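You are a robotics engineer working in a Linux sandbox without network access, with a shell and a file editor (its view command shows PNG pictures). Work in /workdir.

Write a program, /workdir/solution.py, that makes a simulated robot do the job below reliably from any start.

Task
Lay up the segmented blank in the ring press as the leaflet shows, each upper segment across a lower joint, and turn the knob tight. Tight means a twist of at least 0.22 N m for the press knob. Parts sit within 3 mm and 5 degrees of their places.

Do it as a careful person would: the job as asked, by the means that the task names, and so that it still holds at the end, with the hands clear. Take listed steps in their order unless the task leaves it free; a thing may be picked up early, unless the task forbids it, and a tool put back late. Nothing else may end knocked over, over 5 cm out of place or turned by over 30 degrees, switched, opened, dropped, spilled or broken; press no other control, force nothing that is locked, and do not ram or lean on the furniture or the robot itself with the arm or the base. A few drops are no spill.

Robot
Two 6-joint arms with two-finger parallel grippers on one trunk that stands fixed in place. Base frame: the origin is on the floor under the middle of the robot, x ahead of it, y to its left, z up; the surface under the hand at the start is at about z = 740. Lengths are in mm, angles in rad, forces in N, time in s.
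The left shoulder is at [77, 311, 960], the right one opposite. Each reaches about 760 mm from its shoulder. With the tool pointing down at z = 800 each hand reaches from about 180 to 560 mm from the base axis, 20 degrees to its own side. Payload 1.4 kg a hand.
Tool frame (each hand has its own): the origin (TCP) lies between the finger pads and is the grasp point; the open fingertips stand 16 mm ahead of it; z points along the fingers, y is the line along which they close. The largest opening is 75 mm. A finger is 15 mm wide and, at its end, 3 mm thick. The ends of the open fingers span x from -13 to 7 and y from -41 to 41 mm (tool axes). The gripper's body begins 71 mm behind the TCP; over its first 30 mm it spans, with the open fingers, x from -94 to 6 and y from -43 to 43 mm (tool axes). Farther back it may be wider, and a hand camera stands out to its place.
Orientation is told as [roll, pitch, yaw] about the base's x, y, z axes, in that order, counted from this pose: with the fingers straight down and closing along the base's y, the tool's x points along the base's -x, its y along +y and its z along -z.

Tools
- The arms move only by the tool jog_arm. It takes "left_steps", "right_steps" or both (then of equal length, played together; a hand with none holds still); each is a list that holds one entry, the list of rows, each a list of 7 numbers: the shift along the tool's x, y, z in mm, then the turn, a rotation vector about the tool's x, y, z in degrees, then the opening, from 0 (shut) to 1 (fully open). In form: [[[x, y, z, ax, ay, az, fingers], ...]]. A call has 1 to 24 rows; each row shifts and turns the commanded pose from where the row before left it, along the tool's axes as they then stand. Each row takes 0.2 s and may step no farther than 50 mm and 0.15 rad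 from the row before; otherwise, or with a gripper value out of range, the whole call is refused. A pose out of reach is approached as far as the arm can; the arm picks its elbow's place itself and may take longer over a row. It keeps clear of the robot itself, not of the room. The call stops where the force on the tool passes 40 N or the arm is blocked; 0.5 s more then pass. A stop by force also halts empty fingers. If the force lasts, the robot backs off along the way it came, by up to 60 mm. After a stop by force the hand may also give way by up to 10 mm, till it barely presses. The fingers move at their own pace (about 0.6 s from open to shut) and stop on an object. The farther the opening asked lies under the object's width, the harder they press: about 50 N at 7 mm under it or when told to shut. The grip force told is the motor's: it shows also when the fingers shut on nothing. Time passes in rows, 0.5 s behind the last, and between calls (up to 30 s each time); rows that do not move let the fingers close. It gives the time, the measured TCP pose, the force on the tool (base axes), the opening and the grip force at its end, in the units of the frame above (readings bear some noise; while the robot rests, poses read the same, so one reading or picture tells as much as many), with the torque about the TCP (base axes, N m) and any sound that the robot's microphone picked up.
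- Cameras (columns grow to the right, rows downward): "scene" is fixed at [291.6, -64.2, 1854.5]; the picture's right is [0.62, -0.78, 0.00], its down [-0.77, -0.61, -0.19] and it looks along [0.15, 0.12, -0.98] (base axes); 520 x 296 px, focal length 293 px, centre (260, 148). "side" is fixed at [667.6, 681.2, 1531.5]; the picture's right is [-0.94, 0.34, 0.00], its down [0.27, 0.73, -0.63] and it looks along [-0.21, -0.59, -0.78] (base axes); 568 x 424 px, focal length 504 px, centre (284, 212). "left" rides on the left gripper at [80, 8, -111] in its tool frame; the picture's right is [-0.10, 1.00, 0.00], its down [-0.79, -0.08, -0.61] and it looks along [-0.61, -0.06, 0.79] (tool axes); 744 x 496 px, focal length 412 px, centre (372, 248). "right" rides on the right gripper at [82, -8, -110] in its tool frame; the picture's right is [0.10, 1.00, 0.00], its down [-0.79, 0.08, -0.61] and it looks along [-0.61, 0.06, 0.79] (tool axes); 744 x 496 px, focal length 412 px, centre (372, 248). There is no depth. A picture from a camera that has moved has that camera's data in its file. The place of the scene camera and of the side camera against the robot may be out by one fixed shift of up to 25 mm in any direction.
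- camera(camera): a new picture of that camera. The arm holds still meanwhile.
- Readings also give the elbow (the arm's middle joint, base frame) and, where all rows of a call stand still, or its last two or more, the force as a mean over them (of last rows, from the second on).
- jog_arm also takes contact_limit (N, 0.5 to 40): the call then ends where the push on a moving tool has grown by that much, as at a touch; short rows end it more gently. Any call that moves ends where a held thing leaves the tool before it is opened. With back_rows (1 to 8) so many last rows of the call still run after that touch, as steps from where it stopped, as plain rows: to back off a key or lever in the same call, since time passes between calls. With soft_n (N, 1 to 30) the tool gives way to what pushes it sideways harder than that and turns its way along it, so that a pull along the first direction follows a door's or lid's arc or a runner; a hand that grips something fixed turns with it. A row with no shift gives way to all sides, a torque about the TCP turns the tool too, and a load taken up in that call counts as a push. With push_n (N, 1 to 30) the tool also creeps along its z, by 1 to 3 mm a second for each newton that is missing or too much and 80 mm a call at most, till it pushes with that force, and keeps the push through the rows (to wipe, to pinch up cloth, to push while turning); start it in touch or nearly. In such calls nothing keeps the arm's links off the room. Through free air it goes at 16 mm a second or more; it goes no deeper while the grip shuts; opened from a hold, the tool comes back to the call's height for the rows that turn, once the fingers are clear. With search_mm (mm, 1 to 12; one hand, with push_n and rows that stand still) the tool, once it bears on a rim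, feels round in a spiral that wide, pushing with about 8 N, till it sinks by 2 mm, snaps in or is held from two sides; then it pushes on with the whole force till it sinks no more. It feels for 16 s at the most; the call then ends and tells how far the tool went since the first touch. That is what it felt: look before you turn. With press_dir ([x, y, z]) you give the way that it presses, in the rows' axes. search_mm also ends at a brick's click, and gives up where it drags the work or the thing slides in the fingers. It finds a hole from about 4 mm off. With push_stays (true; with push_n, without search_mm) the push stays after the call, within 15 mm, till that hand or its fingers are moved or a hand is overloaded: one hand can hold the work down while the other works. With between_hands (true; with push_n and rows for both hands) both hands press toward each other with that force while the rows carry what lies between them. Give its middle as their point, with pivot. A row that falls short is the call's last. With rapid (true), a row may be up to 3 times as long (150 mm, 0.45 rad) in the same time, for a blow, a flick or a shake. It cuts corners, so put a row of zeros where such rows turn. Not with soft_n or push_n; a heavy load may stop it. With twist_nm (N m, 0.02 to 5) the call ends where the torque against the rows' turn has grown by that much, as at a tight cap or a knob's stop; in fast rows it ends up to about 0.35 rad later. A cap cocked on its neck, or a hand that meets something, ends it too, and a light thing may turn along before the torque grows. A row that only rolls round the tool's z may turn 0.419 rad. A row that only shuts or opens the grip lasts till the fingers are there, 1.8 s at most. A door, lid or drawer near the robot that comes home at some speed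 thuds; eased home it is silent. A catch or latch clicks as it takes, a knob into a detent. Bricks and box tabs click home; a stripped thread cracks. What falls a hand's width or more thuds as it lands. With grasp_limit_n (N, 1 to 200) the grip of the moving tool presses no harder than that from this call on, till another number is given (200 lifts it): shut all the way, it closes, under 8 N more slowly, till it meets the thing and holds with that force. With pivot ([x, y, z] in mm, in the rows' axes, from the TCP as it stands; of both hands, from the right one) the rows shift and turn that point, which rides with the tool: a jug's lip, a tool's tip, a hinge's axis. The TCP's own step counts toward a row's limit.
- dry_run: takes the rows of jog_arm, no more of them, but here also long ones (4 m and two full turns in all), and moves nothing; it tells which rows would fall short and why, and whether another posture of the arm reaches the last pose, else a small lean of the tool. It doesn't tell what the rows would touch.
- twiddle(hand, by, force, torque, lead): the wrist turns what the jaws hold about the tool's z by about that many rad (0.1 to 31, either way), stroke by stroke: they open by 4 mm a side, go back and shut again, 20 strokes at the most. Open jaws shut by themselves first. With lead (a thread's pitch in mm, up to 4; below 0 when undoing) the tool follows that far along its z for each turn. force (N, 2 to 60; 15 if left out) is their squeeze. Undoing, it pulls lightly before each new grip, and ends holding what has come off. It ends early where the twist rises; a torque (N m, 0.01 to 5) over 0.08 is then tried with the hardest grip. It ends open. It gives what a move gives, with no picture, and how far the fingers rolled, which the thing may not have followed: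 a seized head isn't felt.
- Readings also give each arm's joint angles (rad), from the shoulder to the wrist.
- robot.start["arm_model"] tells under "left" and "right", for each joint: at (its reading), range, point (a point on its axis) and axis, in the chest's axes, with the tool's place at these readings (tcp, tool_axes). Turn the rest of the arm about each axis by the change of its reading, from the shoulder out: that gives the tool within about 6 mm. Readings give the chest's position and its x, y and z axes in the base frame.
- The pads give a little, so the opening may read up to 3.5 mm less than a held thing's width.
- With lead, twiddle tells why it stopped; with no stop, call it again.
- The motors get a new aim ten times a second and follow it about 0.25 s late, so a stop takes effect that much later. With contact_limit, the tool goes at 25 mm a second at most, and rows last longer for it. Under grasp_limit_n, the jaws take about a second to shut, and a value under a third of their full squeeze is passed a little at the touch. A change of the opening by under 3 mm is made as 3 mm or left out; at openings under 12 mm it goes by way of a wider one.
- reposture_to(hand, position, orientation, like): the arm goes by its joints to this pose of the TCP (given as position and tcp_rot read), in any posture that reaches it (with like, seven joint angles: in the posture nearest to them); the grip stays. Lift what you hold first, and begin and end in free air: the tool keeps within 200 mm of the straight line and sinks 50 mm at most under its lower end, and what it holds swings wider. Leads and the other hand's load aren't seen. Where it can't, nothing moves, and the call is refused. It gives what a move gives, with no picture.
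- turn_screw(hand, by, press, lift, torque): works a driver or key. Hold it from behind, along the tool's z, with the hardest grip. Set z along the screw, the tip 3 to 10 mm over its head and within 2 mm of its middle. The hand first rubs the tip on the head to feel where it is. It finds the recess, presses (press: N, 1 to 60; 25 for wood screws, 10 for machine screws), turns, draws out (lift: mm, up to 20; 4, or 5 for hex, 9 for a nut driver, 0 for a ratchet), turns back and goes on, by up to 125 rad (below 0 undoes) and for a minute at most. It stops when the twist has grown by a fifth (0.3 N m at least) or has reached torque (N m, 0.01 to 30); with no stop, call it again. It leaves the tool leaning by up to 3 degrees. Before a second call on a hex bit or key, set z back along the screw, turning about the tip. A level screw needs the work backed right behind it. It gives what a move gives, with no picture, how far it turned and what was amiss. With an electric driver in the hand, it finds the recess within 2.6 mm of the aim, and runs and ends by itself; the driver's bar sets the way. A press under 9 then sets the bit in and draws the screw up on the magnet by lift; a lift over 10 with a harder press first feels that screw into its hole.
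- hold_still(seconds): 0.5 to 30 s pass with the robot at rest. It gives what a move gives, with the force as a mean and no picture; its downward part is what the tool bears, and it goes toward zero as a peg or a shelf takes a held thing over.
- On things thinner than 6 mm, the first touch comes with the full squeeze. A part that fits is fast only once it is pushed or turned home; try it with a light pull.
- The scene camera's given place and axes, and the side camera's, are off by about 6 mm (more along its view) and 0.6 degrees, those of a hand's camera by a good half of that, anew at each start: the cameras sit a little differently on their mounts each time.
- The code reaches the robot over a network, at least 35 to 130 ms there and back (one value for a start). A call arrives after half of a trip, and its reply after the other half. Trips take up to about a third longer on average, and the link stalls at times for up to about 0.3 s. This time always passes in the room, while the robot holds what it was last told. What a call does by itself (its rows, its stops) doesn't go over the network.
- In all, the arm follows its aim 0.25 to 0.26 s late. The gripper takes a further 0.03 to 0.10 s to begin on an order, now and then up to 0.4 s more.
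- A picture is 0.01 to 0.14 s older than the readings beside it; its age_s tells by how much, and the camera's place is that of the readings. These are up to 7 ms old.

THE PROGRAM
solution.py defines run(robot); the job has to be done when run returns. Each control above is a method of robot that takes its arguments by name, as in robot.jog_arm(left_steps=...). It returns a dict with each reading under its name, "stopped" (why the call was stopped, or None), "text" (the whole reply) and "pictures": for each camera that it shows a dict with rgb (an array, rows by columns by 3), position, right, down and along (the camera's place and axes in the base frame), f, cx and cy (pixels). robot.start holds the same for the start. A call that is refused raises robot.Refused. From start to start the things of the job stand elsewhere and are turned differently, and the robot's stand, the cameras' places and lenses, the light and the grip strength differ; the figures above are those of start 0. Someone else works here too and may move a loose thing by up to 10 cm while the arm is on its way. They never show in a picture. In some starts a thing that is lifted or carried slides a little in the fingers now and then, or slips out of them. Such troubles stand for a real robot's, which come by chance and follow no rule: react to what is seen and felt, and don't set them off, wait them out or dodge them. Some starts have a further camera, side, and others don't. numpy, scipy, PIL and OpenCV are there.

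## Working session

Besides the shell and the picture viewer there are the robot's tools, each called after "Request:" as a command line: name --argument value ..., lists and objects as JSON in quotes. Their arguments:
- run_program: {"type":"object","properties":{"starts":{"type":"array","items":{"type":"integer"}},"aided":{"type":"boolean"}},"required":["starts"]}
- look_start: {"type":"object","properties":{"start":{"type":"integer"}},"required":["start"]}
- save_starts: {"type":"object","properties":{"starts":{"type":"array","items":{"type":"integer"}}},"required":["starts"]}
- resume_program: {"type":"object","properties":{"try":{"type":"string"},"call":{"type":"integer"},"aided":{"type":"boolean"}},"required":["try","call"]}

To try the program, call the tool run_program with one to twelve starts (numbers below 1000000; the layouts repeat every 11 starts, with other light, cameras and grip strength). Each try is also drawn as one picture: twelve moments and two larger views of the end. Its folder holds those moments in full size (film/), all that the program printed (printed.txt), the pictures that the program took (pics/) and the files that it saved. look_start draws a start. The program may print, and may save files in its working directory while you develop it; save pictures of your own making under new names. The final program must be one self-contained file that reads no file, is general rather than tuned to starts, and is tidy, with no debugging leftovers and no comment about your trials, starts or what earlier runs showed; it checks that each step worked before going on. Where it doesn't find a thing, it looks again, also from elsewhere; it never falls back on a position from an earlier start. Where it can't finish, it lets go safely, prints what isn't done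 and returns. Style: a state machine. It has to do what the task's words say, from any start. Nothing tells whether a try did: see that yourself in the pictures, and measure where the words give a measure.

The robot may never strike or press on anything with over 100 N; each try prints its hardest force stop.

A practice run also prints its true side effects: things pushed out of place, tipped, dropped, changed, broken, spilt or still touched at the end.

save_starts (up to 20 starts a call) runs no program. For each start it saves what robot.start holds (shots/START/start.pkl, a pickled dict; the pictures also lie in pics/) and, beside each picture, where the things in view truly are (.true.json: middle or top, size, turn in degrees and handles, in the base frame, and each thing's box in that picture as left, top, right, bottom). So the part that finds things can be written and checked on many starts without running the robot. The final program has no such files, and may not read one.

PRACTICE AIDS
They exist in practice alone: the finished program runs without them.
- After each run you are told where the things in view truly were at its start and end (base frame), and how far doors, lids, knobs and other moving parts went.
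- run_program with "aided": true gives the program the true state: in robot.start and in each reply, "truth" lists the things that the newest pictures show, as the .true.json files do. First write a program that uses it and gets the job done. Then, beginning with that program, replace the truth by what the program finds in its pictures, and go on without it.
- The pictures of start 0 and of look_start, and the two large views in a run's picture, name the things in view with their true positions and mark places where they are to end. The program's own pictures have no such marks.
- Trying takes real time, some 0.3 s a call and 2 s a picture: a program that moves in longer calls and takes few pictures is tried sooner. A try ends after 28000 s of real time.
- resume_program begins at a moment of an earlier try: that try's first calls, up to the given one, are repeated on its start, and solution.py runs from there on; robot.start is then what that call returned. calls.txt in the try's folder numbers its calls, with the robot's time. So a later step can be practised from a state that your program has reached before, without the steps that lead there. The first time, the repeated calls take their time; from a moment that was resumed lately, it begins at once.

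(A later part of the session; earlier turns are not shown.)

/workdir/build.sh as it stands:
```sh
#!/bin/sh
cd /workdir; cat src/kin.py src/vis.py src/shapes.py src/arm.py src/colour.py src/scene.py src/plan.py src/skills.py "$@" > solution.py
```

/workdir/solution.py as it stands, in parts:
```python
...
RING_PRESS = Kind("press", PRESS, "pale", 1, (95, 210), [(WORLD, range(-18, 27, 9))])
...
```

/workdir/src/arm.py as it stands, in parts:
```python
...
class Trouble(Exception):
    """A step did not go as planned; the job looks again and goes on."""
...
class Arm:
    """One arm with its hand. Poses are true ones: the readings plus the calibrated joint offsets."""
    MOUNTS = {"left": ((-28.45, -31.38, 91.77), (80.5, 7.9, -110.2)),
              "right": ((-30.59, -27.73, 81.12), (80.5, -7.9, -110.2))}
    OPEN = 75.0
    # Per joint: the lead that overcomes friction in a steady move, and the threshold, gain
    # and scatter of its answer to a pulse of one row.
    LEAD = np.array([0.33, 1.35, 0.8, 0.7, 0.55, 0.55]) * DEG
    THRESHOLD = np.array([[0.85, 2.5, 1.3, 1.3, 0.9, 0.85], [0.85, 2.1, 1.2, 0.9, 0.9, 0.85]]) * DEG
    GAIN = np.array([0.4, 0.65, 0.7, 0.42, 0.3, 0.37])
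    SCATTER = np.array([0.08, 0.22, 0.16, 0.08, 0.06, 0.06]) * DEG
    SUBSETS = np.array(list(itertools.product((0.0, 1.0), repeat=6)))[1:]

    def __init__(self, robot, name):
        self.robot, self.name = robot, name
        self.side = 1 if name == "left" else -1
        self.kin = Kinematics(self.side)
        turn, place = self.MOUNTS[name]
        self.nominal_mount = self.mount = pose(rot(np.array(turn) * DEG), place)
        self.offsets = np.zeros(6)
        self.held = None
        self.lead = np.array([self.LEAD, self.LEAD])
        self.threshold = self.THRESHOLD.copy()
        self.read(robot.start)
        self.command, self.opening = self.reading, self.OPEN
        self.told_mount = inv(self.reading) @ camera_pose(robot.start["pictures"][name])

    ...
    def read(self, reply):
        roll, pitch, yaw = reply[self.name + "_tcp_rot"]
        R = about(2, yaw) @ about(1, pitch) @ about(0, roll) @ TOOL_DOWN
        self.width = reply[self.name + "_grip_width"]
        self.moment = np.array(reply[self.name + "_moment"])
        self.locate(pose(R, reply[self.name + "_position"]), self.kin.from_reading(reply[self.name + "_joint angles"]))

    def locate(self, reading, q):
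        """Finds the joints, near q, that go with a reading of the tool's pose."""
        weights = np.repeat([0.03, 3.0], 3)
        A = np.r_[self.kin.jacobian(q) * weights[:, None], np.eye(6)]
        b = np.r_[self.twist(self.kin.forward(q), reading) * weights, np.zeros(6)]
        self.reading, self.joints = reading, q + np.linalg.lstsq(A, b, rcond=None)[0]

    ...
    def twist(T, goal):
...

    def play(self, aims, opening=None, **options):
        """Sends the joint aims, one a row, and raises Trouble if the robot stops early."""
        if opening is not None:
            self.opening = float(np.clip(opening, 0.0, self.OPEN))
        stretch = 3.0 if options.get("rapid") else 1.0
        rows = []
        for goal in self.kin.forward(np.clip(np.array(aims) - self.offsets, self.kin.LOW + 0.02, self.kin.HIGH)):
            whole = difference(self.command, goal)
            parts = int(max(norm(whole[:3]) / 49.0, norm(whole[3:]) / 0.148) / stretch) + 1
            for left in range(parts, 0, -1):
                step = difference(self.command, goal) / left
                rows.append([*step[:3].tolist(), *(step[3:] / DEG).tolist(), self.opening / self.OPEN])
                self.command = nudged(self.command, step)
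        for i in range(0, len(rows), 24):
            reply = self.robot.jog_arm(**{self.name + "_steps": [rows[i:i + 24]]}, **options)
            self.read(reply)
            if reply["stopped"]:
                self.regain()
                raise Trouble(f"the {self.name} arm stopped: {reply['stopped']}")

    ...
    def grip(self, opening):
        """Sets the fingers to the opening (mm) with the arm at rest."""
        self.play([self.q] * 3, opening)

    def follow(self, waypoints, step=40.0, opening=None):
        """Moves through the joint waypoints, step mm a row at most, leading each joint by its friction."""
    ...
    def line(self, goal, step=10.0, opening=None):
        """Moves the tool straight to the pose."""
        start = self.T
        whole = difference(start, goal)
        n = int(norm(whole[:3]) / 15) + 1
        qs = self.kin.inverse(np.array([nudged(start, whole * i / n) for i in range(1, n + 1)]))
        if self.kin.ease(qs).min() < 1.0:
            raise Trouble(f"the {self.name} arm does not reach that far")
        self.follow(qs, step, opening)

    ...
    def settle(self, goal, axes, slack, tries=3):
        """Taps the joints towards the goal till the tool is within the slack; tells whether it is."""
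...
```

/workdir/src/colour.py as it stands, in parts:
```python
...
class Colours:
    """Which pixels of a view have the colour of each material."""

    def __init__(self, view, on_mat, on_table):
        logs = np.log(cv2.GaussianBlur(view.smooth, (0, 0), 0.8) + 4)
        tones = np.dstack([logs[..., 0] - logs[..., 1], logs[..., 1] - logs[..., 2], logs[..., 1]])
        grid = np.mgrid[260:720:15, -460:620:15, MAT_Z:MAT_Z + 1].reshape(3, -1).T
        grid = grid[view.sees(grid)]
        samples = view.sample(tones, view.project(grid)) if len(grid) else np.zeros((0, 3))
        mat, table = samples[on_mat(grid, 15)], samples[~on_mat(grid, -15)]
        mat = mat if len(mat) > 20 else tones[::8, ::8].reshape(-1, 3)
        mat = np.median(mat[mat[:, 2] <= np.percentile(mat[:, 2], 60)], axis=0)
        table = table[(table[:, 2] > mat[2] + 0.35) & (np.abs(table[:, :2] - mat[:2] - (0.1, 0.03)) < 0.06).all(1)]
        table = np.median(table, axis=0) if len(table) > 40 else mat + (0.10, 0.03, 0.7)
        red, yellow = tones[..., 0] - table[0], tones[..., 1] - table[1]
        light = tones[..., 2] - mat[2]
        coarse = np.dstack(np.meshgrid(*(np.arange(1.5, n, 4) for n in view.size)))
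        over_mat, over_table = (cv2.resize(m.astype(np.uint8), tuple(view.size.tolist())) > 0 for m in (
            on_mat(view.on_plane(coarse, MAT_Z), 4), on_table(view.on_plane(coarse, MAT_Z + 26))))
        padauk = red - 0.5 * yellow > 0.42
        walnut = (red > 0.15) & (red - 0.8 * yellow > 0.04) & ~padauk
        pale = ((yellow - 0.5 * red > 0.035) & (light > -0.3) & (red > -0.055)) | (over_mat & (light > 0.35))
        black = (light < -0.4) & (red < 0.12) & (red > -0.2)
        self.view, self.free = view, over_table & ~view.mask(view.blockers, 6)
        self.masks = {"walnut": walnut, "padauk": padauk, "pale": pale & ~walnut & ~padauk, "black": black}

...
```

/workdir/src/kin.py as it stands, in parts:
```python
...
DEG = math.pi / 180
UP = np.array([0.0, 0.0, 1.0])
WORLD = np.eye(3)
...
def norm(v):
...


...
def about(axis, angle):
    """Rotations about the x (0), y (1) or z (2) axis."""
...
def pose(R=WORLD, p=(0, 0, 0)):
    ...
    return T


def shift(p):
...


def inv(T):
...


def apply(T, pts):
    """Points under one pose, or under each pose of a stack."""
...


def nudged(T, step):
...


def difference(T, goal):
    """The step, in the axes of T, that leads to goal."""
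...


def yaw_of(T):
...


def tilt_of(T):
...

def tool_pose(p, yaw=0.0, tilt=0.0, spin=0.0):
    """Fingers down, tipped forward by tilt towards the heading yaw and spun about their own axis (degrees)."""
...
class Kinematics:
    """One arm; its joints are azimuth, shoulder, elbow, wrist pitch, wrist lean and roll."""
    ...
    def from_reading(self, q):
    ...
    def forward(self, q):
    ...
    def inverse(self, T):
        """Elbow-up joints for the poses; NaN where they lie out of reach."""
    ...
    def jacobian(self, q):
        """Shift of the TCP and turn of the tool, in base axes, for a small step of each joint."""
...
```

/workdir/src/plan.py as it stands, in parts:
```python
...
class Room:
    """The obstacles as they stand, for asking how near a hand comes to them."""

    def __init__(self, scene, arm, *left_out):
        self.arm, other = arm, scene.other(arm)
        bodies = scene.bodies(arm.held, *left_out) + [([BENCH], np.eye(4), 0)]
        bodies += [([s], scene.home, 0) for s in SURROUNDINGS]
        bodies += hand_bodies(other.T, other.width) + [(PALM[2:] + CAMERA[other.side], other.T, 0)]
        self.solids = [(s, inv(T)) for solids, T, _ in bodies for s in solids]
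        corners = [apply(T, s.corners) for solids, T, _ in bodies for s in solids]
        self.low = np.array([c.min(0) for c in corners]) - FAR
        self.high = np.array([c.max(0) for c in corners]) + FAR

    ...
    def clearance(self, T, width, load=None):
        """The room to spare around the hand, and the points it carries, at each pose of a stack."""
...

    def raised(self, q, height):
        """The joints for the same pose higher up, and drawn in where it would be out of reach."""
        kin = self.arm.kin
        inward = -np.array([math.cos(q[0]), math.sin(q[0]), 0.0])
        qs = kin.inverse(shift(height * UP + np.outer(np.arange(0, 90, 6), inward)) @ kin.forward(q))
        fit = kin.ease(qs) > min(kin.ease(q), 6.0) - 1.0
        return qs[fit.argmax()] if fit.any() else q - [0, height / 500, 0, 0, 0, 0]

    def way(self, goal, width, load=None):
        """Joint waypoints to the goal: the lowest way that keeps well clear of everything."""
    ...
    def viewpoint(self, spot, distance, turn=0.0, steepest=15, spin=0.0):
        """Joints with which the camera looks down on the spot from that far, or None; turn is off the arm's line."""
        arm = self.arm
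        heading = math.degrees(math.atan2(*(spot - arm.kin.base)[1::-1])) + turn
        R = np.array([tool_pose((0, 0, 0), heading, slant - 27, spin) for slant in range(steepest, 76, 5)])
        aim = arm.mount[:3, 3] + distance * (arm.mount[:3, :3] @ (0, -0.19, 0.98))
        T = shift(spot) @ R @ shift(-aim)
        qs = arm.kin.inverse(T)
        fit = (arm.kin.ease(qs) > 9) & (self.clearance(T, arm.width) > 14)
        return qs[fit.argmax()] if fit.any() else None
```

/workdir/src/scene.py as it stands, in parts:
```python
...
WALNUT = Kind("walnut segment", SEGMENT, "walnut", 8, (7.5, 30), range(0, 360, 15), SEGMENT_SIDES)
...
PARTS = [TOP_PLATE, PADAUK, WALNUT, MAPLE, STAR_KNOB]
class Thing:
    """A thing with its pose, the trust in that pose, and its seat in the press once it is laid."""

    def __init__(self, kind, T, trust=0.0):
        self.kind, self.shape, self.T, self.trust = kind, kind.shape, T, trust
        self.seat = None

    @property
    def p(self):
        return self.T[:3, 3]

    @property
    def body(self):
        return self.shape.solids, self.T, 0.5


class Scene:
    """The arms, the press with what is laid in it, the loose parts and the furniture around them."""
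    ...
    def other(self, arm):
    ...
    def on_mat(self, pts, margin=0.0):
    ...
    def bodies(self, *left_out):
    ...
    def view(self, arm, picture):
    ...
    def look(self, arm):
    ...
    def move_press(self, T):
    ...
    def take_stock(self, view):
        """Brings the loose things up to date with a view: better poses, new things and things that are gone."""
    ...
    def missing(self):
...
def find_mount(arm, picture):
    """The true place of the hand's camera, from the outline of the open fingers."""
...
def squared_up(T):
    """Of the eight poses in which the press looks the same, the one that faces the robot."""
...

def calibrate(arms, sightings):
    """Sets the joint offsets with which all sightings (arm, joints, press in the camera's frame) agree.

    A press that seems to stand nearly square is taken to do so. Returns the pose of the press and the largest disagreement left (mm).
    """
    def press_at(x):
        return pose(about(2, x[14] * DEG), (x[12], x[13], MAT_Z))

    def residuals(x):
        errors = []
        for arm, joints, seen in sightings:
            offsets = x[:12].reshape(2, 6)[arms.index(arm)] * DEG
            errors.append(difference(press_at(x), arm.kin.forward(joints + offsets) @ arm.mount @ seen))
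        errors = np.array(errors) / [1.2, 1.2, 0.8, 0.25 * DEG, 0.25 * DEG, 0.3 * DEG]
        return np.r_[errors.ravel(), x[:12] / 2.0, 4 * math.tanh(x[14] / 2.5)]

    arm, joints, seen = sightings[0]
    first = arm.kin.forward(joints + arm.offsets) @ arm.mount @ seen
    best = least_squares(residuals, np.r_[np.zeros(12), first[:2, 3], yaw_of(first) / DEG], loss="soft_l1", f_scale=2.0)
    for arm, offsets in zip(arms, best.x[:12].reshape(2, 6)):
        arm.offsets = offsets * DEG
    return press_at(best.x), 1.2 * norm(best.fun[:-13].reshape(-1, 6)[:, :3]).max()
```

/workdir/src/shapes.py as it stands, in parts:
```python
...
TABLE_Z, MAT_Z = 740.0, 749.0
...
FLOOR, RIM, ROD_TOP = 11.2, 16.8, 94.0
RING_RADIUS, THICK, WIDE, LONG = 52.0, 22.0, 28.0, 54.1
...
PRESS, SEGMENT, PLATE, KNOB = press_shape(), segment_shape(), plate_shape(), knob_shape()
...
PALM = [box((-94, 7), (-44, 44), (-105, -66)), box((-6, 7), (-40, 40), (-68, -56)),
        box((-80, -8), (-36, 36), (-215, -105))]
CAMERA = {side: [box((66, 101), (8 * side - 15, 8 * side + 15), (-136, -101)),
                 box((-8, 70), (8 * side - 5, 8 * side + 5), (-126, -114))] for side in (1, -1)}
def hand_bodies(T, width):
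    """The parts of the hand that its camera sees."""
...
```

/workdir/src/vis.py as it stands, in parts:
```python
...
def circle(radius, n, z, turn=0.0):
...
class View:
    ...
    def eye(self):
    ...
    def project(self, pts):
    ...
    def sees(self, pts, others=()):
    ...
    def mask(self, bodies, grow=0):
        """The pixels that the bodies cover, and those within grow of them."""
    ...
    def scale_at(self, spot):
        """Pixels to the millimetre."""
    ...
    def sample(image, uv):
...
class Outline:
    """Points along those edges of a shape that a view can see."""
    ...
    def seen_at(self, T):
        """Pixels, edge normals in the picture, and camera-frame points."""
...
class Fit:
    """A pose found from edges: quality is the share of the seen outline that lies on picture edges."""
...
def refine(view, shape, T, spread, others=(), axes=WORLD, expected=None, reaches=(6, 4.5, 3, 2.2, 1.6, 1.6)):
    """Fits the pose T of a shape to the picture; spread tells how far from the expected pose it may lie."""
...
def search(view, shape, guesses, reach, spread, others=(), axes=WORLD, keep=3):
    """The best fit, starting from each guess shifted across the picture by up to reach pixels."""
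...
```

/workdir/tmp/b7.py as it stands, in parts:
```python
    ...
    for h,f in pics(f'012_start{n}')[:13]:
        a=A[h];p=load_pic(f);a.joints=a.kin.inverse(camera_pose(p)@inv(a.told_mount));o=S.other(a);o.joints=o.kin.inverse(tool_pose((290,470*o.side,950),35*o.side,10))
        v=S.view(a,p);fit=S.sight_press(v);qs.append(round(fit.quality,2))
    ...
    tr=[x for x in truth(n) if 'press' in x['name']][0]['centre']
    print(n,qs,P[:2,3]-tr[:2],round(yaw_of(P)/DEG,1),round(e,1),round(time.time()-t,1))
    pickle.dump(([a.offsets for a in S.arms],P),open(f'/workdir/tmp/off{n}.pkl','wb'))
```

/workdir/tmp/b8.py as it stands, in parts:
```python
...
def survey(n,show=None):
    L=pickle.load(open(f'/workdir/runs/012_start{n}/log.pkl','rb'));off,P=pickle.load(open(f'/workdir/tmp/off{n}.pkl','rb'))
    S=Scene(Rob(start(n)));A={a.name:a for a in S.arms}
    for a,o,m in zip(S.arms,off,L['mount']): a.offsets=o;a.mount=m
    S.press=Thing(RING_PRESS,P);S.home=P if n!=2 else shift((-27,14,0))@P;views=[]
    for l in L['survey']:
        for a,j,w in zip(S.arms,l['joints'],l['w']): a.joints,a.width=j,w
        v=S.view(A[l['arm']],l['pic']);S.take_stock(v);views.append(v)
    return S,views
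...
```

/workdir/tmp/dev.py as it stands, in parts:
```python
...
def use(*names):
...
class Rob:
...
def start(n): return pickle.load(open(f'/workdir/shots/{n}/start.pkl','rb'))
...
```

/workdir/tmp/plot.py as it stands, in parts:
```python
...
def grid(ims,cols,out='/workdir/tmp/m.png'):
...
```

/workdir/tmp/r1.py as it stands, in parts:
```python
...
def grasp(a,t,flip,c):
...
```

View /workdir/start0/pics/000_side.png

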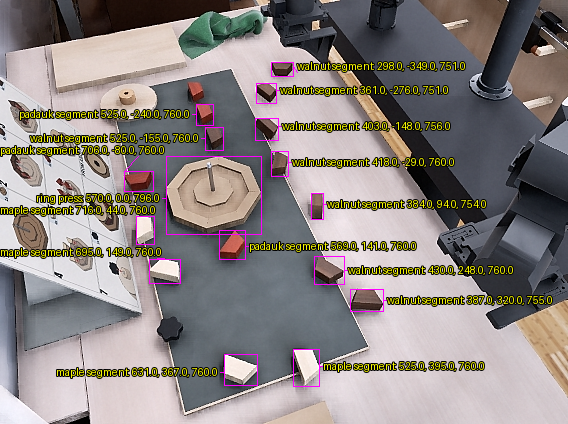

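```bash
cd /workdir && python - <<'E'
import re
s=open('src/arm.py').read()
s=s.replace('''        self.kin = Kinematics(self.side)
''','''        self.told, self.kin = Kinematics(self.side), Kinematics(self.side)
''')
s=s.replace('''        self.offsets = np.zeros(6)
        self.held = None
''','''        self.set_errors(self.USUAL_ERRORS)
        self.held, self.in_hand = None, None
''')
s=s.replace('''    OPEN = 75.0
''','''    OPEN = 75.0
    # What the readings miss: six joint offsets and the wrist's sag (degrees), and the shift of the arm's base (mm).
    USUAL_ERRORS = np.array([0, 0, 0, 0, 0, -1.0, 0.9, 0, 0, 0])
    ERROR_SPREAD = np.array([0.5, 1.4, 1.2, 2.0, 1.3, 2.2, 0.4, 6.0, 1.6, 1.0])
''')
s=s.replace('''    @property
    def q(self):
        return self.joints + self.offsets
''','''    def set_errors(self, errors):
        self.errors = errors
        self.kin.base = self.told.base + errors[7:]

    def bend(self, q):
        """How far the true joints are ahead of their readings."""
        return (self.errors[:6] + np.sin(q[..., 1:4].sum(-1))[..., None] * self.errors[6] * np.eye(6)[3]) * DEG

    def ease(self, q):
        return np.minimum(self.kin.ease(q), self.kin.ease(q - self.bend(q)))

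    @property
    def q(self):
        return self.joints + self.bend(self.joints)
''')
s=s.replace("self.kin.from_reading(","self.told.from_reading(")
s=s.replace("self.kin.jacobian(q) * weights","self.told.jacobian(q) * weights").replace("self.twist(self.kin.forward(q), reading)","self.twist(self.told.forward(q), reading)")
s=s.replace('''        rows = []
        for goal in self.kin.forward(np.clip(np.array(aims) - self.offsets, self.kin.LOW + 0.02, self.kin.HIGH)):
''','''        aims, rows = np.array(aims), []
        aims = aims - self.bend(aims - self.bend(aims))
        for goal in self.told.forward(np.clip(aims, self.told.LOW + 0.02, self.told.HIGH)):
''')
s=s.replace("if self.kin.ease(qs).min() < 1.0:","if self.ease(qs).min() < 0.5:")
s=s.replace("Poses are true ones: the readings plus the calibrated joint offsets.","Poses are true ones: the readings put right by the calibrated errors.")
open('src/arm.py','w').write(s)

s=open('src/scene.py').read()
i=s.index('def calibrate(')
s=s[:i]+'''def calibrate(arms, sightings):
    """Sets the arms' errors so that all sightings (arm, joints, press in the camera's frame) agree.

    Returns the pose of the press and how far (mm) each sighting still is from it.
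    """
    def press_at(x):
        return pose(about(2, x[22] * DEG), (x[20], x[21], MAT_Z))

    def residuals(x):
        for arm, scores in zip(arms, x[:20].reshape(2, 10)):
            arm.set_errors(arm.USUAL_ERRORS + scores * arm.ERROR_SPREAD)
        misses = [difference(press_at(x), arm.kin.forward(joints + arm.bend(joints)) @ arm.mount @ seen)
                  for arm, joints, seen in sightings]
        return np.r_[(np.array(misses) / [1.0, 1.0, 0.7, 0.22 * DEG, 0.22 * DEG, 0.35 * DEG]).ravel(), x[:20]]

    arm, joints, seen = sightings[0]
    first = arm.kin.forward(joints) @ arm.mount @ seen
    best = least_squares(residuals, np.r_[np.zeros(20), first[:2, 3], yaw_of(first) / DEG], loss="soft_l1", f_scale=2.0)
    return press_at(best.x), norm(residuals(best.x)[:-20].reshape(-1, 6)[:, :3])
'''
open('src/scene.py','w').write(s)

s=open('src/colour.py').read()
s=s.replace("grid = np.mgrid[260:720:15","grid = np.mgrid[420:720:15")
s=s.replace('''        grid = grid[view.sees(grid)]
        samples = view.sample(tones, view.project(grid)) if len(grid) else np.zeros((0, 3))
        mat, table = samples[on_mat(grid, 15)], samples[~on_mat(grid, -15)]
        mat = mat if len(mat) > 20 else tones[::8, ::8].reshape(-1, 3)
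        mat = np.median(mat[mat[:, 2] <= np.percentile(mat[:, 2], 60)], axis=0)
        table = table[(table[:, 2] > mat[2] + 0.35) & (np.abs(table[:, :2] - mat[:2] - (0.1, 0.03)) < 0.06).all(1)]
        table = np.median(table, axis=0) if len(table) > 40 else mat + (0.10, 0.03, 0.7)
        red, yellow = tones[..., 0] - table[0], tones[..., 1] - table[1]
''','''        grid = grid[on_mat(grid, 15) & view.sees(grid)]
        if len(grid) > 30:
            mat = view.sample(tones, view.project(grid))
            mat = np.median(mat[mat[:, 2] <= np.percentile(mat[:, 2], 60)], axis=0)
        else:
            mat = np.median(tones[~view.mask(view.blockers, 6)], axis=0) - self.TABLE_TONE
        red, yellow, _ = np.moveaxis(tones - mat - self.TABLE_TONE, -1, 0)
''')
s=s.replace('''each material."""

    def __init__''','''each material."""
    TABLE_TONE = np.array([0.095, 0.03, 0.68])

    def __init__''')
open('src/colour.py','w').write(s)
s=open('src/plan.py').read()
s=s.replace("fit = kin.ease(qs) > min(kin.ease(q), 6.0) - 1.0","fit = self.arm.ease(qs) > min(self.arm.ease(q), 6.0) - 1.0").replace("(arm.kin.ease(qs) > 9)","(arm.ease(qs) > 9)")
open('src/plan.py','w').write(s)
s=open('tmp/b7.py').read()
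s=s.replace("a.joints=a.kin.inverse(","a.joints=a.told.inverse(").replace("o.kin.inverse","o.told.inverse").replace("round(e,1)","e.max().round(1)").replace("a.offsets","a.errors")
open('tmp/b7.py','w').write(s)
s=open('tmp/b8.py').read()
s=s.replace("a.offsets=o","a.set_errors(o)")
open('tmp/b8.py','w').write(s)
E
python tmp/b7.py; python tmp/b8.py 0 1 2 3 4 5 6 7 8 9 10
```

```text
0 [0.91, 0.91, 0.9, 0.9, 0.93, 0.9, 0.9, 0.89, 0.9, 0.87, 0.9, 0.89, 0.9] [-2.37 -4.37] 0.0 3.2 6.9
1 [0.27, 0.83, 0.79, 0.79, 0.84, 0.82, 0.81, 0.87, 0.88, 0.86, 0.87, 0.87, 0.9] [ 3.01 -2.38] 1.0 2.6 7.7
2 [0.84, 0.86, 0.83, 0.79, 0.84, 0.84, 0.84, 0.9, 0.85, 0.88, 0.83, 0.9, 0.87] [ 27.99 -13.21] 0.7 3.1 5.6
3 [0.33, 0.31, 0.91, 0.89, 0.9, 0.91, 0.91, 0.87, 0.78, 0.84, 0.86, 0.87, 0.82] [-9.21 -2.79] -0.3 3.3 8.2
4 [0.82, 0.85, 0.83, 0.82, 0.82, 0.82, 0.84, 0.87, 0.86, 0.84, 0.89, 0.9, 0.85] [-4.81 -1.74] -0.2 3.2 6.6
5 [0.85, 0.87, 0.86, 0.84, 0.84, 0.88, 0.85, 0.82, 0.86, 0.82, 0.86, 0.86, 0.86] [-2.52 -0.47] -0.0 3.0 6.3
6 [0.91, 0.91, 0.91, 0.87, 0.9, 0.9, 0.91, 0.9, 0.88, 0.87, 0.89, 0.9, 0.9] [4.76 1.22] 0.2 3.7 6.8
7 [0.89, 0.91, 0.91, 0.89, 0.9, 0.91, 0.92, 0.92, 0.9, 0.88, 0.92, 0.92, 0.91] [0.84 6.12] 0.5 2.0 6.9
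8 [0.83, 0.84, 0.84, 0.83, 0.82, 0.86, 0.84, 0.91, 0.89, 0.88, 0.91, 0.9, 0.9] [7.07 5.65] 0.6 3.5 6.7
9 [0.87, 0.85, 0.88, 0.85, 0.88, 0.85, 0.87, 0.9, 0.89, 0.87, 0.89, 0.89, 0.91] [5.82 1.81] 0.0 2.6 5.6
10 [0.27, 0.22, 0.85, 0.82, 0.85, 0.81, 0.84, 0.87, 0.86, 0.84, 0.87, 0.87, 0.87] [ 3.52 -0.68] 0.3 2.6 5.6
0 9.0 s err max [5.61 5.85 0.95] trust [0.56 0.58 0.58] []
    rest [('plate', 681, -347, 748, 1, 0.58), ('padau', 522, -322, 760, 1, 0.62), ('knob', 716, 268, 749, 1, 0.74)]
1 9.0 s err max [5.61 6.56 1.93] trust [0.54 0.54 0.56] []
    rest [('plate', 663, -293, 749, 1, 0.68), ('padau', 533, -306, 760, 0, 0.64), ('maple', 517, -483, 754, 87, 0.33), ('knob', 587, 290, 748, 0, 0.62), ('maple', 535, 457, 754, 87, 0.3)]
2 12.9 s err max [13.4   9.85  1.28] trust [0.46 0.46 0.52] []
    rest [('plate', 707, -318, 748, 1, 0.51), ('padau', 518, -324, 759, 1, 0.61), ('knob', 674, 236, 749, 1, 0.56)]
3 9.4 s err max [4.93 3.47 3.88] trust [0.44 0.52 0.56] [('TILT', 'walnut segment', [395.0, 295.0, 755.0], 23, 14)]
    rest [('plate', 687, -324, 749, 0, 0.63), ('padau', 560, -432, 754, 89, 0.52), ('padau', 556, -404, 761, 28, 0.42), ('knob', 528, 414, 742, 2, 0.7)]
4 10.1 s err max [13.6   9.48  2.1 ] trust [0.49 0.52 0.54] []
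    rest [('plate', 675, -330, 749, 0, 0.65), ('padau', 520, -323, 760, 1, 0.66), ('knob', 642, 350, 749, 1, 0.61)]
5 7.7 s err max [5.94 3.66 1.47] trust [0.44 0.48 0.5 ] []
    rest [('plate', 680, -320, 749, 1, 0.61), ('padau', 535, -150, 760, 1, 0.61), ('knob', 610, 315, 749, 0, 0.64)]
6 9.4 s err max [8.96 3.99 4.83] trust [0.44 0.51 0.55] [('TILT', 'walnut segment', [403.0, 448.0, 757.0], 14, 20)]
    rest [('plate', 726, -326, 749, 7, 0.52), ('padau', 523, -323, 760, 1, 0.64), ('maple', 153, 87, 760, 76, 0.32), ('knob', 680, 273, 749, 0, 0.71), ('maple', 518, 474, 754, 87, 0.39)]
7 8.6 s err max [4.44 3.34 1.09] trust [0.58 0.59 0.6 ] []
    rest [('plate', 696, -355, 750, 1, 0.63), ('padau', 525, -325, 760, 1, 0.6), ('knob', 533, 315, 749, 0, 0.72)]
8 11.1 s err max [7.55 8.09 2.92] trust [0.33 0.55 0.57] [('TILT', 'padauk segment', [740.0, -106.0, 754.0], 90, 20)]
    rest [('padau', 529, -361, 760, 1, 0.61), ('padau', 723, -76, 759, 16, 0.32), ('plate', 713, -340, 749, 0, 0.58), ('maple', 513, -470, 754, 90, 0.36)]
9 9.9 s err max [8.05 6.93 3.92] trust [0.47 0.58 0.58] []
    rest [('padau', 521, -354, 760, 1, 0.65), ('plate', 666, -301, 750, 1, 0.66), ('knob', 609, 229, 749, 1, 0.68)]
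10 10.5 s err max [6.83 5.69 0.7 ] trust [0.52 0.55 0.6 ] []
    rest [('plate', 657, -326, 749, 1, 0.66), ('padau', 523, -321, 760, 1, 0.68), ('knob', 681, 355, 749, 0, 0.61)]
```

```bash
cd /workdir
cat > src/grasp.py <<'E'


# --------------------------------------------------------------------------- ways to hold things

class Grasps:
    """Tool poses in a thing's frame, with the thing's width between the fingers."""

    def __init__(self, entries):
        self.T = np.array([self.tool_at(*entry[:4]) for entry in entries])
        self.width = np.array([entry[4] for entry in entries], float)
        self.merit = np.array([entry[5] for entry in entries], float)

    @staticmethod
    def tool_at(centre, tips, heading, tilt):
        """The pads stand around the centre (x, y), with the lowest corner of the fingertips at the height tips."""
        T = tool_pose((0, 0, 0), heading, tilt)
        pad, corners = apply(T, (0, 0, 9)), apply(T, [(-6.5, 0, 16), (6.5, 0, 16)])
        return shift((centre[0] - pad[0], centre[1] - pad[1], tips - corners[:, 2].min())) @ T


TILTS = (-30, -20, -10, 0, 10, 20, 27, 33, 39, 45)
ACROSS = [((0, 0), -3, heading, tilt, WIDE, 1.0) for heading in (0, 180) for tilt in TILTS]
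ENDWISE = [((-3.95 * end, 4.43), -3, heading * end, tilt, 50.0, 0.7)
           for end in (1, -1) for heading in (67.5, -112.5) for tilt in TILTS]
SEGMENT_GRASPS = Grasps(ACROSS + ENDWISE)


def seat(degrees, layer):
    """The place of a segment in the press's frame."""
    return pose(about(2, degrees * DEG)) @ pose(about(2, -90 * DEG), (RING_RADIUS, 0, FLOOR + THICK * (layer + 0.5)))
E
cat > tmp/q1.py <<'E'
import sys;sys.path.insert(0,'/workdir/tmp')
from dev import *
use('kin','vis','shapes','arm','colour','scene','plan','grasp')
S=Scene(Rob(start(0)))
for a in S.arms: a.set_errors(np.zeros(10)); a.joints=a.kin.inverse(tool_pose((290,470*a.side,950),35*a.side,10))
G=SEGMENT_GRASPS
slots=[(45*k,0) for k in range(8)]+[(22.5+45*k,1) for k in range(8)]
def best(P,sl,sel):
    out=-90
    for a in S.arms:
        T=P@seat(*sl)@G.T[sel]
        e=np.minimum(a.ease(a.kin.inverse(T)),a.ease(a.kin.inverse(shift((0,0,35))@T)))
        ok=e>0
        if ok.any():
            c=Room(S,a).clearance(T[ok],G.width[sel][0]+14);e[ok]=np.where(c>0.5,e[ok],-1)
        out=max(out,e.max())
    return out
for y in (0,50,110,150):
  S.home=shift((570,y,749))
  for x,dy,yaw in ((570,0,0),(550,0,0),(534,0,0),(520,0,0),(506,0,0)):
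    P=pose(about(2,yaw*DEG),(x,y+dy,749));S.press=Thing(RING_PRESS,P)
    print(y,x,dy,yaw,' '.join('%3d'%best(P,sl,slice(0,20)) for sl in slots),'| end', ' '.join('%3d'%best(P,sl,slice(20,60)) for sl in (slots[0],slots[8],slots[15])))
E
python tmp/q1.py
```

```text
0 570 0 0 -90  28  35  35  26  35  35  28  12  33  29  33  33  29  33  12 | end  -1  -1  -1
0 550 0 0 -90  32  38  38  31  38  38  32  19  37  33  36  36  33  37  19 | end  -1   8   8
0 534 0 0 -90  35  40  40  34  40  40  35  24  39  35  39  39  35  39  24 | end  -1  15  15
0 520 0 0   7  37  42  42  36  42  42  37  27  41  37  41  41  37  41  27 | end   8  19  19
0 506 0 0  14  39  44  44  39  44  44  39  30  43  39  43  43  39  43  30 | end  14  23  23
50 570 0 0 -90  31  39  29  29  39  29  23  17  37  35  28  37  35  28 -21 | end  -1  12  -1
50 550 0 0 -90  35  42  32  33  42  32  27  23  40  38  32  40  38  32  13 | end   5  19  12
50 534 0 0   5  38  44  34  36  44  34  31  27  43  40  34  42  41  34  19 | end  14  23  18
50 520 0 0  13  40  46  36  39  46  36  33  30  45  42  36  44  42  37  22 | end  19  26  22
50 506 0 0  19  42  48  38  41  48  38  35  33  46  43  39  46  44  39  26 | end  23  29  25
110 570 0 0 -90  34  43  33  31  43  35  12  20  40  40  19  39  41  23 -90 | end   7  21  14
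110 550 0 0 -90  37  46  36  35  46  38  19  25  43  43  24  43  43  27 -27 | end  17  26  20
110 534 0 0  10  40  48  38  38  48  41  23  29  45  45  27  45  46  30   4 | end  22  29  24
110 520 0 0  16  42  50  40  40  50  42  26  32  47  47  29  47  47  32  13 | end  25  32  27
110 506 0 0  21  45  52  42  43  52  44  29  35  49  49  31  49  49  34  18 | end  28  34  30
150 570 0 0 -90  34  45  37  31  45  39  10  20  41  43  22  40  43  29 -90 | end  14  24  19
150 550 0 0 -90  38  48  40  35  48  42  17  26  44  46  26  44  46  32 -90 | end  21  28  25
150 534 0 0  10  41  50  43  38  50  44  21  29  47  48  28  46  48  35 -90 | end  25  32  28
150 520 0 0  16  43  52  44  40  52  46  24  32  49  50  30  48  50  37 -32 | end  28  34  31
150 506 0 0  21  45  51  45  41  51  48  27  35  51  52  32  50  52  39   6 | end  31  37  34
```

```bash
cd /workdir && head -c 900 runs/012_start0/calls.txt; tail -n 3 runs/012_start0/calls.txt | cut -c1-200; cat tmp/plot.py; ls runs/012_start0/film | head -30
```

```text
1 3.7 s jog_arm
2 7.8 s jog_arm
3 7.9 s camera
4 9.9 s jog_arm
5 10.0 s camera
6 12.5 s jog_arm
7 12.7 s camera
8 15.6 s jog_arm
9 15.7 s camera
10 20.4 s jog_arm
11 20.5 s camera
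12 25.1 s jog_arm
13 25.3 s camera
14 27.7 s jog_arm
15 27.8 s camera
16 32.5 s jog_arm
17 37.0 s jog_arm
18 37.1 s camera
19 39.7 s jog_arm
20 39.9 s camera
21 43.4 s jog_arm
22 43.5 s camera
23 48.3 s jog_arm
24 48.4 s camera
25 52.9 s jog_arm
26 53.1 s camera
27 55.8 s jog_arm
28 55.9 s camera
29 59.6 s jog_arm
30 59.7 s camera
31 63.0 s jog_arm
32 63.1 s camera
33 66.1 s jog_arm
34 66.2 s camera
35 69.6 s jog_arm
36 69.7 s camera
37 72.4 s jog_arm
38 76.1 s jog_arm
39 76.3 s camera
40 79.5 s jog_arm
41 79.6 s camera
42 82.5 s jog_arm
43 82.7 s camera
44 86.1 s jog_arm
45 86.2 s camera
46 89.3 s jog_arm
47 89.5 s camera
48 90.8 s jog_arm
49 90.9 s camera
50 92.0 s jog_arm
51 92.1 s camera
52 93.2 s jog_arm
5228 209.5 s camera
229 210.6 s jog_arm
230 210.7 s camera
import cv2,numpy as np
COL=[(200,0,0),(0,0,220),(0,150,0),(180,0,180),(0,150,200),(100,100,0),(0,0,0),(120,120,120)]
def panel(series,title='',w=500,h=360,line=True):
    im=np.full((h,w,3),255,np.uint8)
    X=np.concatenate([np.asarray(s[0],float) for s in series]);Y=np.concatenate([np.asarray(s[1],float) for s in series])
    x0,x1,y0,y1=X.min(),X.max()+1e-9,Y.min(),Y.max()+1e-9
    f=lambda x,y:(int(45+(x-x0)/(x1-x0)*(w-55)),int(h-22-(y-y0)/(y1-y0)*(h-42)))
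    def ticks(a,b):
        st=10**np.floor(np.log10((b-a)/2));st*=[1,2,5,10][int(np.searchsorted([8,16,40],(b-a)/st))]
        return np.arange(np.ceil(a/st)*st,b,st)
    for t in ticks(x0,x1): cv2.line(im,f(t,y0),f(t,y1),(225,)*3);cv2.putText(im,'%g'%round(t,4),(f(t,y0)[0]-10,h-6),0,.38,(0,0,0))
    for t in ticks(y0,y1): cv2.line(im,f(x0,t),f(x1,t),(225,)*3);cv2.putText(im,'%g'%round(t,4),(2,f(x0,t)[1]+4),0,.38,(0,0,0))
    for k,s in enumerate(series):
        p=[f(a,b) for a,b in zip(s[0],s[1])]
        for a in p: cv2.circle(im,a,2,COL[k%8],-1)
        if line:
            for a,b in zip(p,p[1:]): cv2.line(im,a,b,COL[k%8],1,cv2.LINE_AA)
    cv2.putText(im,title,(50,13),0,.45,(0,0,0))
    return im
def grid(ims,cols,out='/workdir/tmp/m.png'):
    h=max(i.shape[0] for i in ims);w=max(i.shape[1] for i in ims);rows=(len(ims)+cols-1)//cols
    M=np.full((rows*h,cols*w,3),255,np.uint8)
    for k,i in enumerate(ims): M[(k//cols)*h:(k//cols)*h+i.shape[0],(k%cols)*w:(k%cols)*w+i.shape[1]]=i
    cv2.imwrite(out,M)
00_0s.png
01_25s.png
02_40s.png
03_63s.png
04_76s.png
05_94s.png
06_106s.png
07_124s.png
08_139s.png
09_167s.png
10_185s.png
11_211s.png
```

```bash
cd /workdir && python - <<'E'
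s=open('src/plan.py').read()
s=s.replace('''    def __init__(self, scene, arm, *left_out):
        self.arm, other = arm, scene.other(arm)
''','''    def __init__(self, scene, arm, *left_out):
        self.arm = arm
''')
s=s.replace('''        bodies += hand_bodies(other.T, other.width) + [(PALM[2:] + CAMERA[other.side], other.T, 0)]
''','')
s=s.replace('''    def raised(self''','''    def rate(self, T, openings, rises=(0, 15, 35)):
        """How well the hand gets down to each pose of a stack: 0 for not at all, 1 for easily."""
        stack = shift(np.outer(rises, UP))[:, None] @ T
        rating = (self.arm.ease(self.arm.kin.inverse(stack)).min(0) - 3) / 17
        for i in np.flatnonzero(rating > 0):
            rating[i] = min(rating[i], self.clearance(stack[:, i], openings[i]).min() / 2.2)
        return np.clip(rating, 0, 1)

    def raised(self''')
open('src/plan.py','w').write(s)
E
cat > build.sh <<'E'
#!/bin/sh
cd /workdir; cat src/kin.py src/vis.py src/shapes.py src/arm.py src/colour.py src/grasp.py src/scene.py src/plan.py src/skills.py "$@" > solution.py
E
cat > src/skills.py <<'E'


# --------------------------------------------------------------------------- moving and looking

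def lifted(T, height):
    return shift(height * UP) @ T


class Worker:
    """What the arms can do in the scene."""
    SPARE = 16.0

    def __init__(self, robot):
        self.scene = Scene(robot)
        self.arms = self.scene.arms
        self.busy = list(self.arms)

    def travel(self, arm, T, opening=None):
        """Takes the tool to the pose by a free way, the other arm having made room."""
        self.park(self.scene.other(arm))
        self.move(arm, arm.kin.inverse(T), opening)

    def move(self, arm, q, opening=None):
        if arm.ease(q) < 0.5:
            raise Trouble(f"the {arm.name} arm does not reach that far")
        if arm not in self.busy:
            self.busy.append(arm)
        load = None if arm.held is None else apply(arm.in_hand, arm.held.shape.dots)
        arm.follow(Room(self.scene, arm).way(q, max(arm.width, opening or 0.0), load), opening=opening)

    def park(self, arm):
        if arm in self.busy:
            self.move(arm, arm.kin.inverse(tool_pose((290, 470 * arm.side, 950), 35 * arm.side, 10)))
            self.busy.remove(arm)

    def nearest_arm(self, spot):
        return min(self.arms, key=lambda arm: norm(spot - arm.kin.base))

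    def look_at(self, arm, spot, distance, turn=0.0, steepest=15, spin=0.0):
        """A view of the spot, or None if the arm cannot get one."""
        self.park(self.scene.other(arm))
        q = Room(self.scene, arm).viewpoint(spot, distance, turn, steepest, spin)
        if q is None:
            return None
        self.move(arm, q)
        if arm.opening > 0:
            arm.grip(0.0)
        return self.scene.look(arm)

    def calibrate(self):
        """Finds the press, and the errors of both arms from how they see it."""
        scene, sightings = self.scene, []

        def sight(arm, view):
            fit = scene.sight_press(view) if view is not None else Fit(None)
            if fit.quality > 0.7:
                sightings.append((arm, arm.joints, inv(view.T) @ squared_up(fit.T)))
                T, misses = calibrate(self.arms, sightings)
                scene.press = Thing(RING_PRESS, T)
                if len(sightings) == 1:
                    scene.home = T

        for y in (60, 220, -120):
            spot = np.array([570, y, MAT_Z])
            if not sightings:
                sight(self.nearest_arm(spot), self.look_at(self.nearest_arm(spot), spot, 380))
        for arm in sorted(self.arms, key=lambda arm: arm not in self.busy):
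            for view in ((330, 0, 15, 0), (300, 35, 35, 20), (240, 0, 60, -30), (300, -35, 35, 30), (360, -15, 45, -35), (250, 15, 45, 0)):
                sight(arm, self.look_at(arm, scene.press.p + 20 * UP, *view))
        scene.home = scene.press.T

    def survey(self):
        scene = self.scene
        for arm in sorted(self.arms, key=lambda arm: arm not in self.busy):
            ys = [y for y in scene.home[1, 3] + np.array([-360, -130, 130, 360]) if self.nearest_arm(np.array([500, y, MAT_Z])) is arm]
            for x, y in [(660, y) for y in ys] + [(370, y) for y in ys[::-1]]:
                view = self.look_at(arm, np.array([x, y, MAT_Z]), 340)
                if view is not None:
                    scene.take_stock(view)

    def refit(self, view, thing, reach):
        """Corrects the pose of a thing that lies within reach (mm) of where it was; tells how well it fits."""
        guesses = [thing.T @ pose(about(2, turn * DEG)) for turn in (0, -6, 6)]
        fit = search(view, thing.shape, guesses, int(reach * view.scale_at(thing.p)), (reach, reach, 3, 5, 5, 10), self.scene.bodies(thing))
        LOG("refit", view, thing, fit)
        if fit.quality > 0.5:
            thing.T = fit.T
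        return fit.quality

    def sight_held(self, arm, view, reach):
        """Finds the held thing in the hand."""
        thing = arm.held
        fit = search(view, thing.shape, [arm.T @ arm.in_hand], int(reach * view.scale_at(arm.T[:3, 3])), (reach, 1.0, reach, 2, 8, 2), axes=arm.T[:3, :3])
        LOG("held", view, thing, fit)
        if fit.quality < 0.45:
            raise Trouble(f"the {thing.kind.name} is not in the hand as it should be")
        thing.T, arm.in_hand = fit.T, inv(arm.T) @ fit.T

    def sight_press(self, view, reach=6):
        scene = self.scene
        fit = search(view, PRESS, [scene.press.T], int(reach * view.scale_at(scene.press.p)), (reach, reach, 3, 1.5, 1.5, 4), scene.bodies(scene.press))
        LOG("press", view, scene.press, fit)
        if fit.quality < 0.55:
            raise Trouble("the press is not where it was")
        scene.move_press(fit.T)

    def pick(self, arm, thing, grasp, width):
        """Takes the thing with the tool at the pose grasp in its frame."""
        scene = self.scene
        self.travel(arm, lifted(thing.T @ grasp, 35), width + self.SPARE)
        for _ in range(3):
            if self.refit(scene.look(arm), thing, 16) <= 0.5:
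                raise Trouble(f"the {thing.kind.name} is not where it was")
            goal = thing.T @ grasp
            if norm(goal[:2, 3] - arm.T[:2, 3]) < 7:
                break
            arm.line(lifted(goal, 30))
        arm.line(lifted(goal, 1.5))
        arm.settle(goal, goal[:3, :3] if False else WORLD, (2.5, 2.5, 1.3, 3, 3, 3))
        LOG("at grasp", difference(goal, arm.T))
        arm.grip(0.0)
        LOG("width", arm.width)
        if abs(arm.width + 1.5 - width) > 3.5:
            arm.grip(width + self.SPARE)
            raise Trouble(f"the fingers missed the {thing.kind.name}")
        arm.held, thing.seat = thing, None
        arm.in_hand = inv(nudged(grasp, difference(goal, arm.T) * [1, 0, 1, 0, 1, 0]))
        arm.line(lifted(goal, 32), 14)
        self.sight_held(arm, scene.look(arm), 6)

    def hold_at(self, arm, target, slack, looks=3):
        """Brings the held thing to a pose in the press's frame, by sight; tells whether it is within the slack."""
        scene = self.scene
        for left in range(looks, -1, -1):
            view = scene.look(arm)
            self.sight_held(arm, view, 3)
            self.sight_press(view)
            T = scene.press.T @ target
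            goal = T @ inv(arm.in_hand)
            miss = np.abs(arm.misses(goal, T[:3, :3], slack)).max()
            LOG("hold", difference(T, arm.held.T), miss)
            if miss < 1.15 or not left:
                return miss < 1.15
            if norm(goal[:3, 3] - arm.T[:3, 3]) > 5:
                arm.line(goal, 7)
            arm.settle(goal, T[:3, :3], slack)

    def let_go(self, arm):
        thing, arm.held = arm.held, None
        thing.T = arm.T @ arm.in_hand
        arm.grip(arm.width + self.SPARE)

    def lay(self, arm, place):
        """Lays the held segment in its seat in the trough."""
        scene, thing = self.scene, arm.held

        def near(out, up, tip=7):
            return place @ pose(about(0, tip * DEG), (0, out, up))

        def tool(T):
            return scene.press.T @ T @ inv(arm.in_hand)

        self.travel(arm, tool(near(5, 38)))
        self.hold_at(arm, near(5, 38), (9, 9, 9, 9, 9, 9), 0)
        arm.line(tool(near(5, 11)), 8)
        self.hold_at(arm, near(5, 9.5), (0.7, 1.5, 1.8, 2.5, 1.5, 1.3))
        arm.follow(arm.kin.inverse(np.array([tool(near(3, 3)), tool(near(-2.5, -1, 5))])), 3.5)
        self.hold_at(arm, place, (1, 1, 1, 1, 1, 1), 0)
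        self.let_go(arm)
        thing.seat = place
        view = scene.look(arm)
        self.sight_press(view)
        guesses = [scene.press.T @ T for T in (place, near(2, 3, 12), near(-2, 3, -12))]
        fits = [refine(view, SEGMENT, T, (4, 4, 4, 8, 8, 5), scene.bodies(thing)) for T in guesses + [thing.T]]
        fit = max(fits, key=lambda fit: fit.quality)
        LOG("laid", view, thing, fit)
        thing.T = fit.T
        LOG("RESULT", difference(scene.press.T @ place, fit.T))
        arm.line(lifted(arm.T, 35), 14)

    def best_transfer(self, things, places, grasps):
        """The thing, place, arm and grasp with which a thing gets to a place most easily, and how easily."""
        best = (0.0,)
        for arm in self.arms:
            room = Room(self.scene, arm)
            puts = np.array([room.rate(self.scene.press.T @ T @ grasps.T, grasps.width + self.SPARE) for T in places])
            for thing in things:
                picks = room.rate(thing.T @ grasps.T, grasps.width + self.SPARE)
                rating = np.minimum(puts, picks) * grasps.merit + 0.01 * puts * picks
                i, g = np.unravel_index(rating.argmax(), rating.shape)
                best = max(best, (rating[i, g], thing, i, arm, g), key=lambda entry: entry[0])
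        return best
E
cat > tmp/harness.py <<'E'


# ---- dev harness
import pickle, os, time
np.set_printoptions(precision=1, suppress=True, linewidth=200)
class Rec:
    def __init__(s, robot): s.r = robot; s.start = robot.start; s.Refused = robot.Refused; s.n = 0; s.t = robot.start['time']; s.truth = None; s.reply = robot.start
    def __getattr__(s, name):
        def call(**kw):
            s.n += 1; r = getattr(s.r, name)(**kw); s.t = r.get('time', s.t); s.truth = r.get('truth', s.truth)
            if name != 'camera': s.reply = r
            return r
        return call
REC = None; VERB = 1; OUT = None; NPIC = [0]
def LOG(tag, *a):
    if len(a) == 3 and isinstance(a[0], View):
        view, thing, fit = a
        if getattr(view, 'im', None) is None: view.im = np.ascontiguousarray(cv2.resize(view.smooth[:, :, ::-1].astype(np.uint8), None, fx=1.5, fy=1.5)); view.k = REC.n
        o = Outline(view, thing.shape, fit.T, [] if tag == 'held' else REC.W.scene.bodies(thing), 5.0)
        for p in (o.seen_at(fit.T)[0] if len(o) else []): cv2.circle(view.im, tuple(int(((x + .5) * 1.5 - .5) * 16) for x in p), 12, (0, 255, 0) if tag != 'press' else (255, 0, 255), -1, cv2.LINE_AA, 4)
        cv2.imwrite(f'v{view.k:04d}.jpg', view.im[::-1, ::-1])
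        d = difference(thing.T, fit.T); d[3:] /= DEG
        txt = f'{tag} q{fit.quality:.2f} s{fit.seen:.2f} d{d}'
    else:
        txt = tag + ' ' + ' '.join(str(np.r_[x[:3], x[3:] / DEG]) if isinstance(x, np.ndarray) and x.shape == (6,) else '%.2f' % x if isinstance(x, float) else str(x) for x in a)
    line = f'[{REC.n} {REC.t:.0f}s] {txt}'
    open('log.txt', 'a').write(line + '\n')
    if tag.isupper(): print(line)
def save(W, name=None):
    S = W.scene
    arms = [{k: v for k, v in a.__dict__.items() if k not in ('robot', 'kin', 'told', 'held')} | dict(held=S.things.index(a.held) if a.held else None) for a in S.arms]
    extra = {k: v for k, v in S.__dict__.items() if isinstance(v, (np.ndarray, float, int))}
    pickle.dump(dict(arms=arms, press=S.press.T, extra=extra, things=[(t.kind.name, t.T, t.trust, t.seat) for t in S.things], busy=[S.arms.index(a) for a in W.busy], n=REC.n, start=REC.first), open(f'state{REC.n}.pkl', 'wb'))
    LOG('saved', REC.n, name)
def begin(robot, resume=None):
    global REC
    REC = Rec(robot); REC.first = {k: v for k, v in robot.start.items()}
    if resume:
        D = pickle.load(open(resume, 'rb')); REC.start = REC.first = D['start']; REC.n = D['n']
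    REC.W = W = Worker(REC); S = W.scene
    if resume:
        kinds = {k.name: k for k in PARTS}; S.press = Thing(RING_PRESS, D['press']); S.__dict__.update(D['extra'])
        for k, T, trust, st in D['things']: S.things.append(Thing(kinds[k], T, trust)); S.things[-1].seat = st
        for a, d in zip(S.arms, D['arms']):
            a.__dict__.update(d); a.set_errors(a.errors); a.held = None if d['held'] is None else S.things[d['held']]
        W.busy = [S.arms[i] for i in D['busy']]
    return W
E
cat > tmp/e9.py <<'E'
def run(robot):
    W = begin(robot); S = W.scene
    for a in S.arms: a.mount = find_mount(a, robot.start['pictures'][a.name]).T
    W.calibrate(); W.survey(); save(W, 'surveyed')
    LOG('FOUND', len(S.things), [k.name for k in S.missing()])
    slots = [45 * k for k in range(1, 8)]
    for _ in range(7):
        things = [t for t in S.loose if t.kind is WALNUT and tilt_of(t.T) < 40 * DEG]
        b = W.best_transfer(things, [seat(s, 0) for s in slots], SEGMENT_GRASPS)
        if b[0] <= 0: LOG('NONE'); break
        r, thing, i, arm, g = b; s = slots.pop(i)
        LOG('TRANSFER', r, thing.p, s, arm.name, g)
        try:
            W.pick(arm, thing, SEGMENT_GRASPS.T[g], SEGMENT_GRASPS.width[g]); W.lay(arm, seat(s, 0)); save(W)
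        except Trouble as e:
            LOG('TROUBLE', e); break
E
./build.sh tmp/harness.py tmp/e9.py && python -c "import ast;ast.parse(open('solution.py').read())" && cat > tmp/q2.py <<'E'
import sys;sys.path.insert(0,'/workdir/tmp')
from dev import *
use('kin','vis','shapes','arm','colour','grasp','scene','plan','skills')
import b8
S,_=b8.survey(0);W=Worker(Rob(start(0)));W.scene=S;W.arms=S.arms
t=time.time();b=W.best_transfer([t for t in S.loose if t.kind.name[0]=='w'],[seat(45*k,0) for k in range(1,8)],SEGMENT_GRASPS);print(b,time.time()-t)
E
python tmp/q2.py
```

```text
(np.float64(1.01), <b8.Thing object at 0x7fd78e043650>, np.int64(0), <b8.Arm object at 0x7fd78ddf86e0>, np.int64(8)) 0.18154120445251465
```

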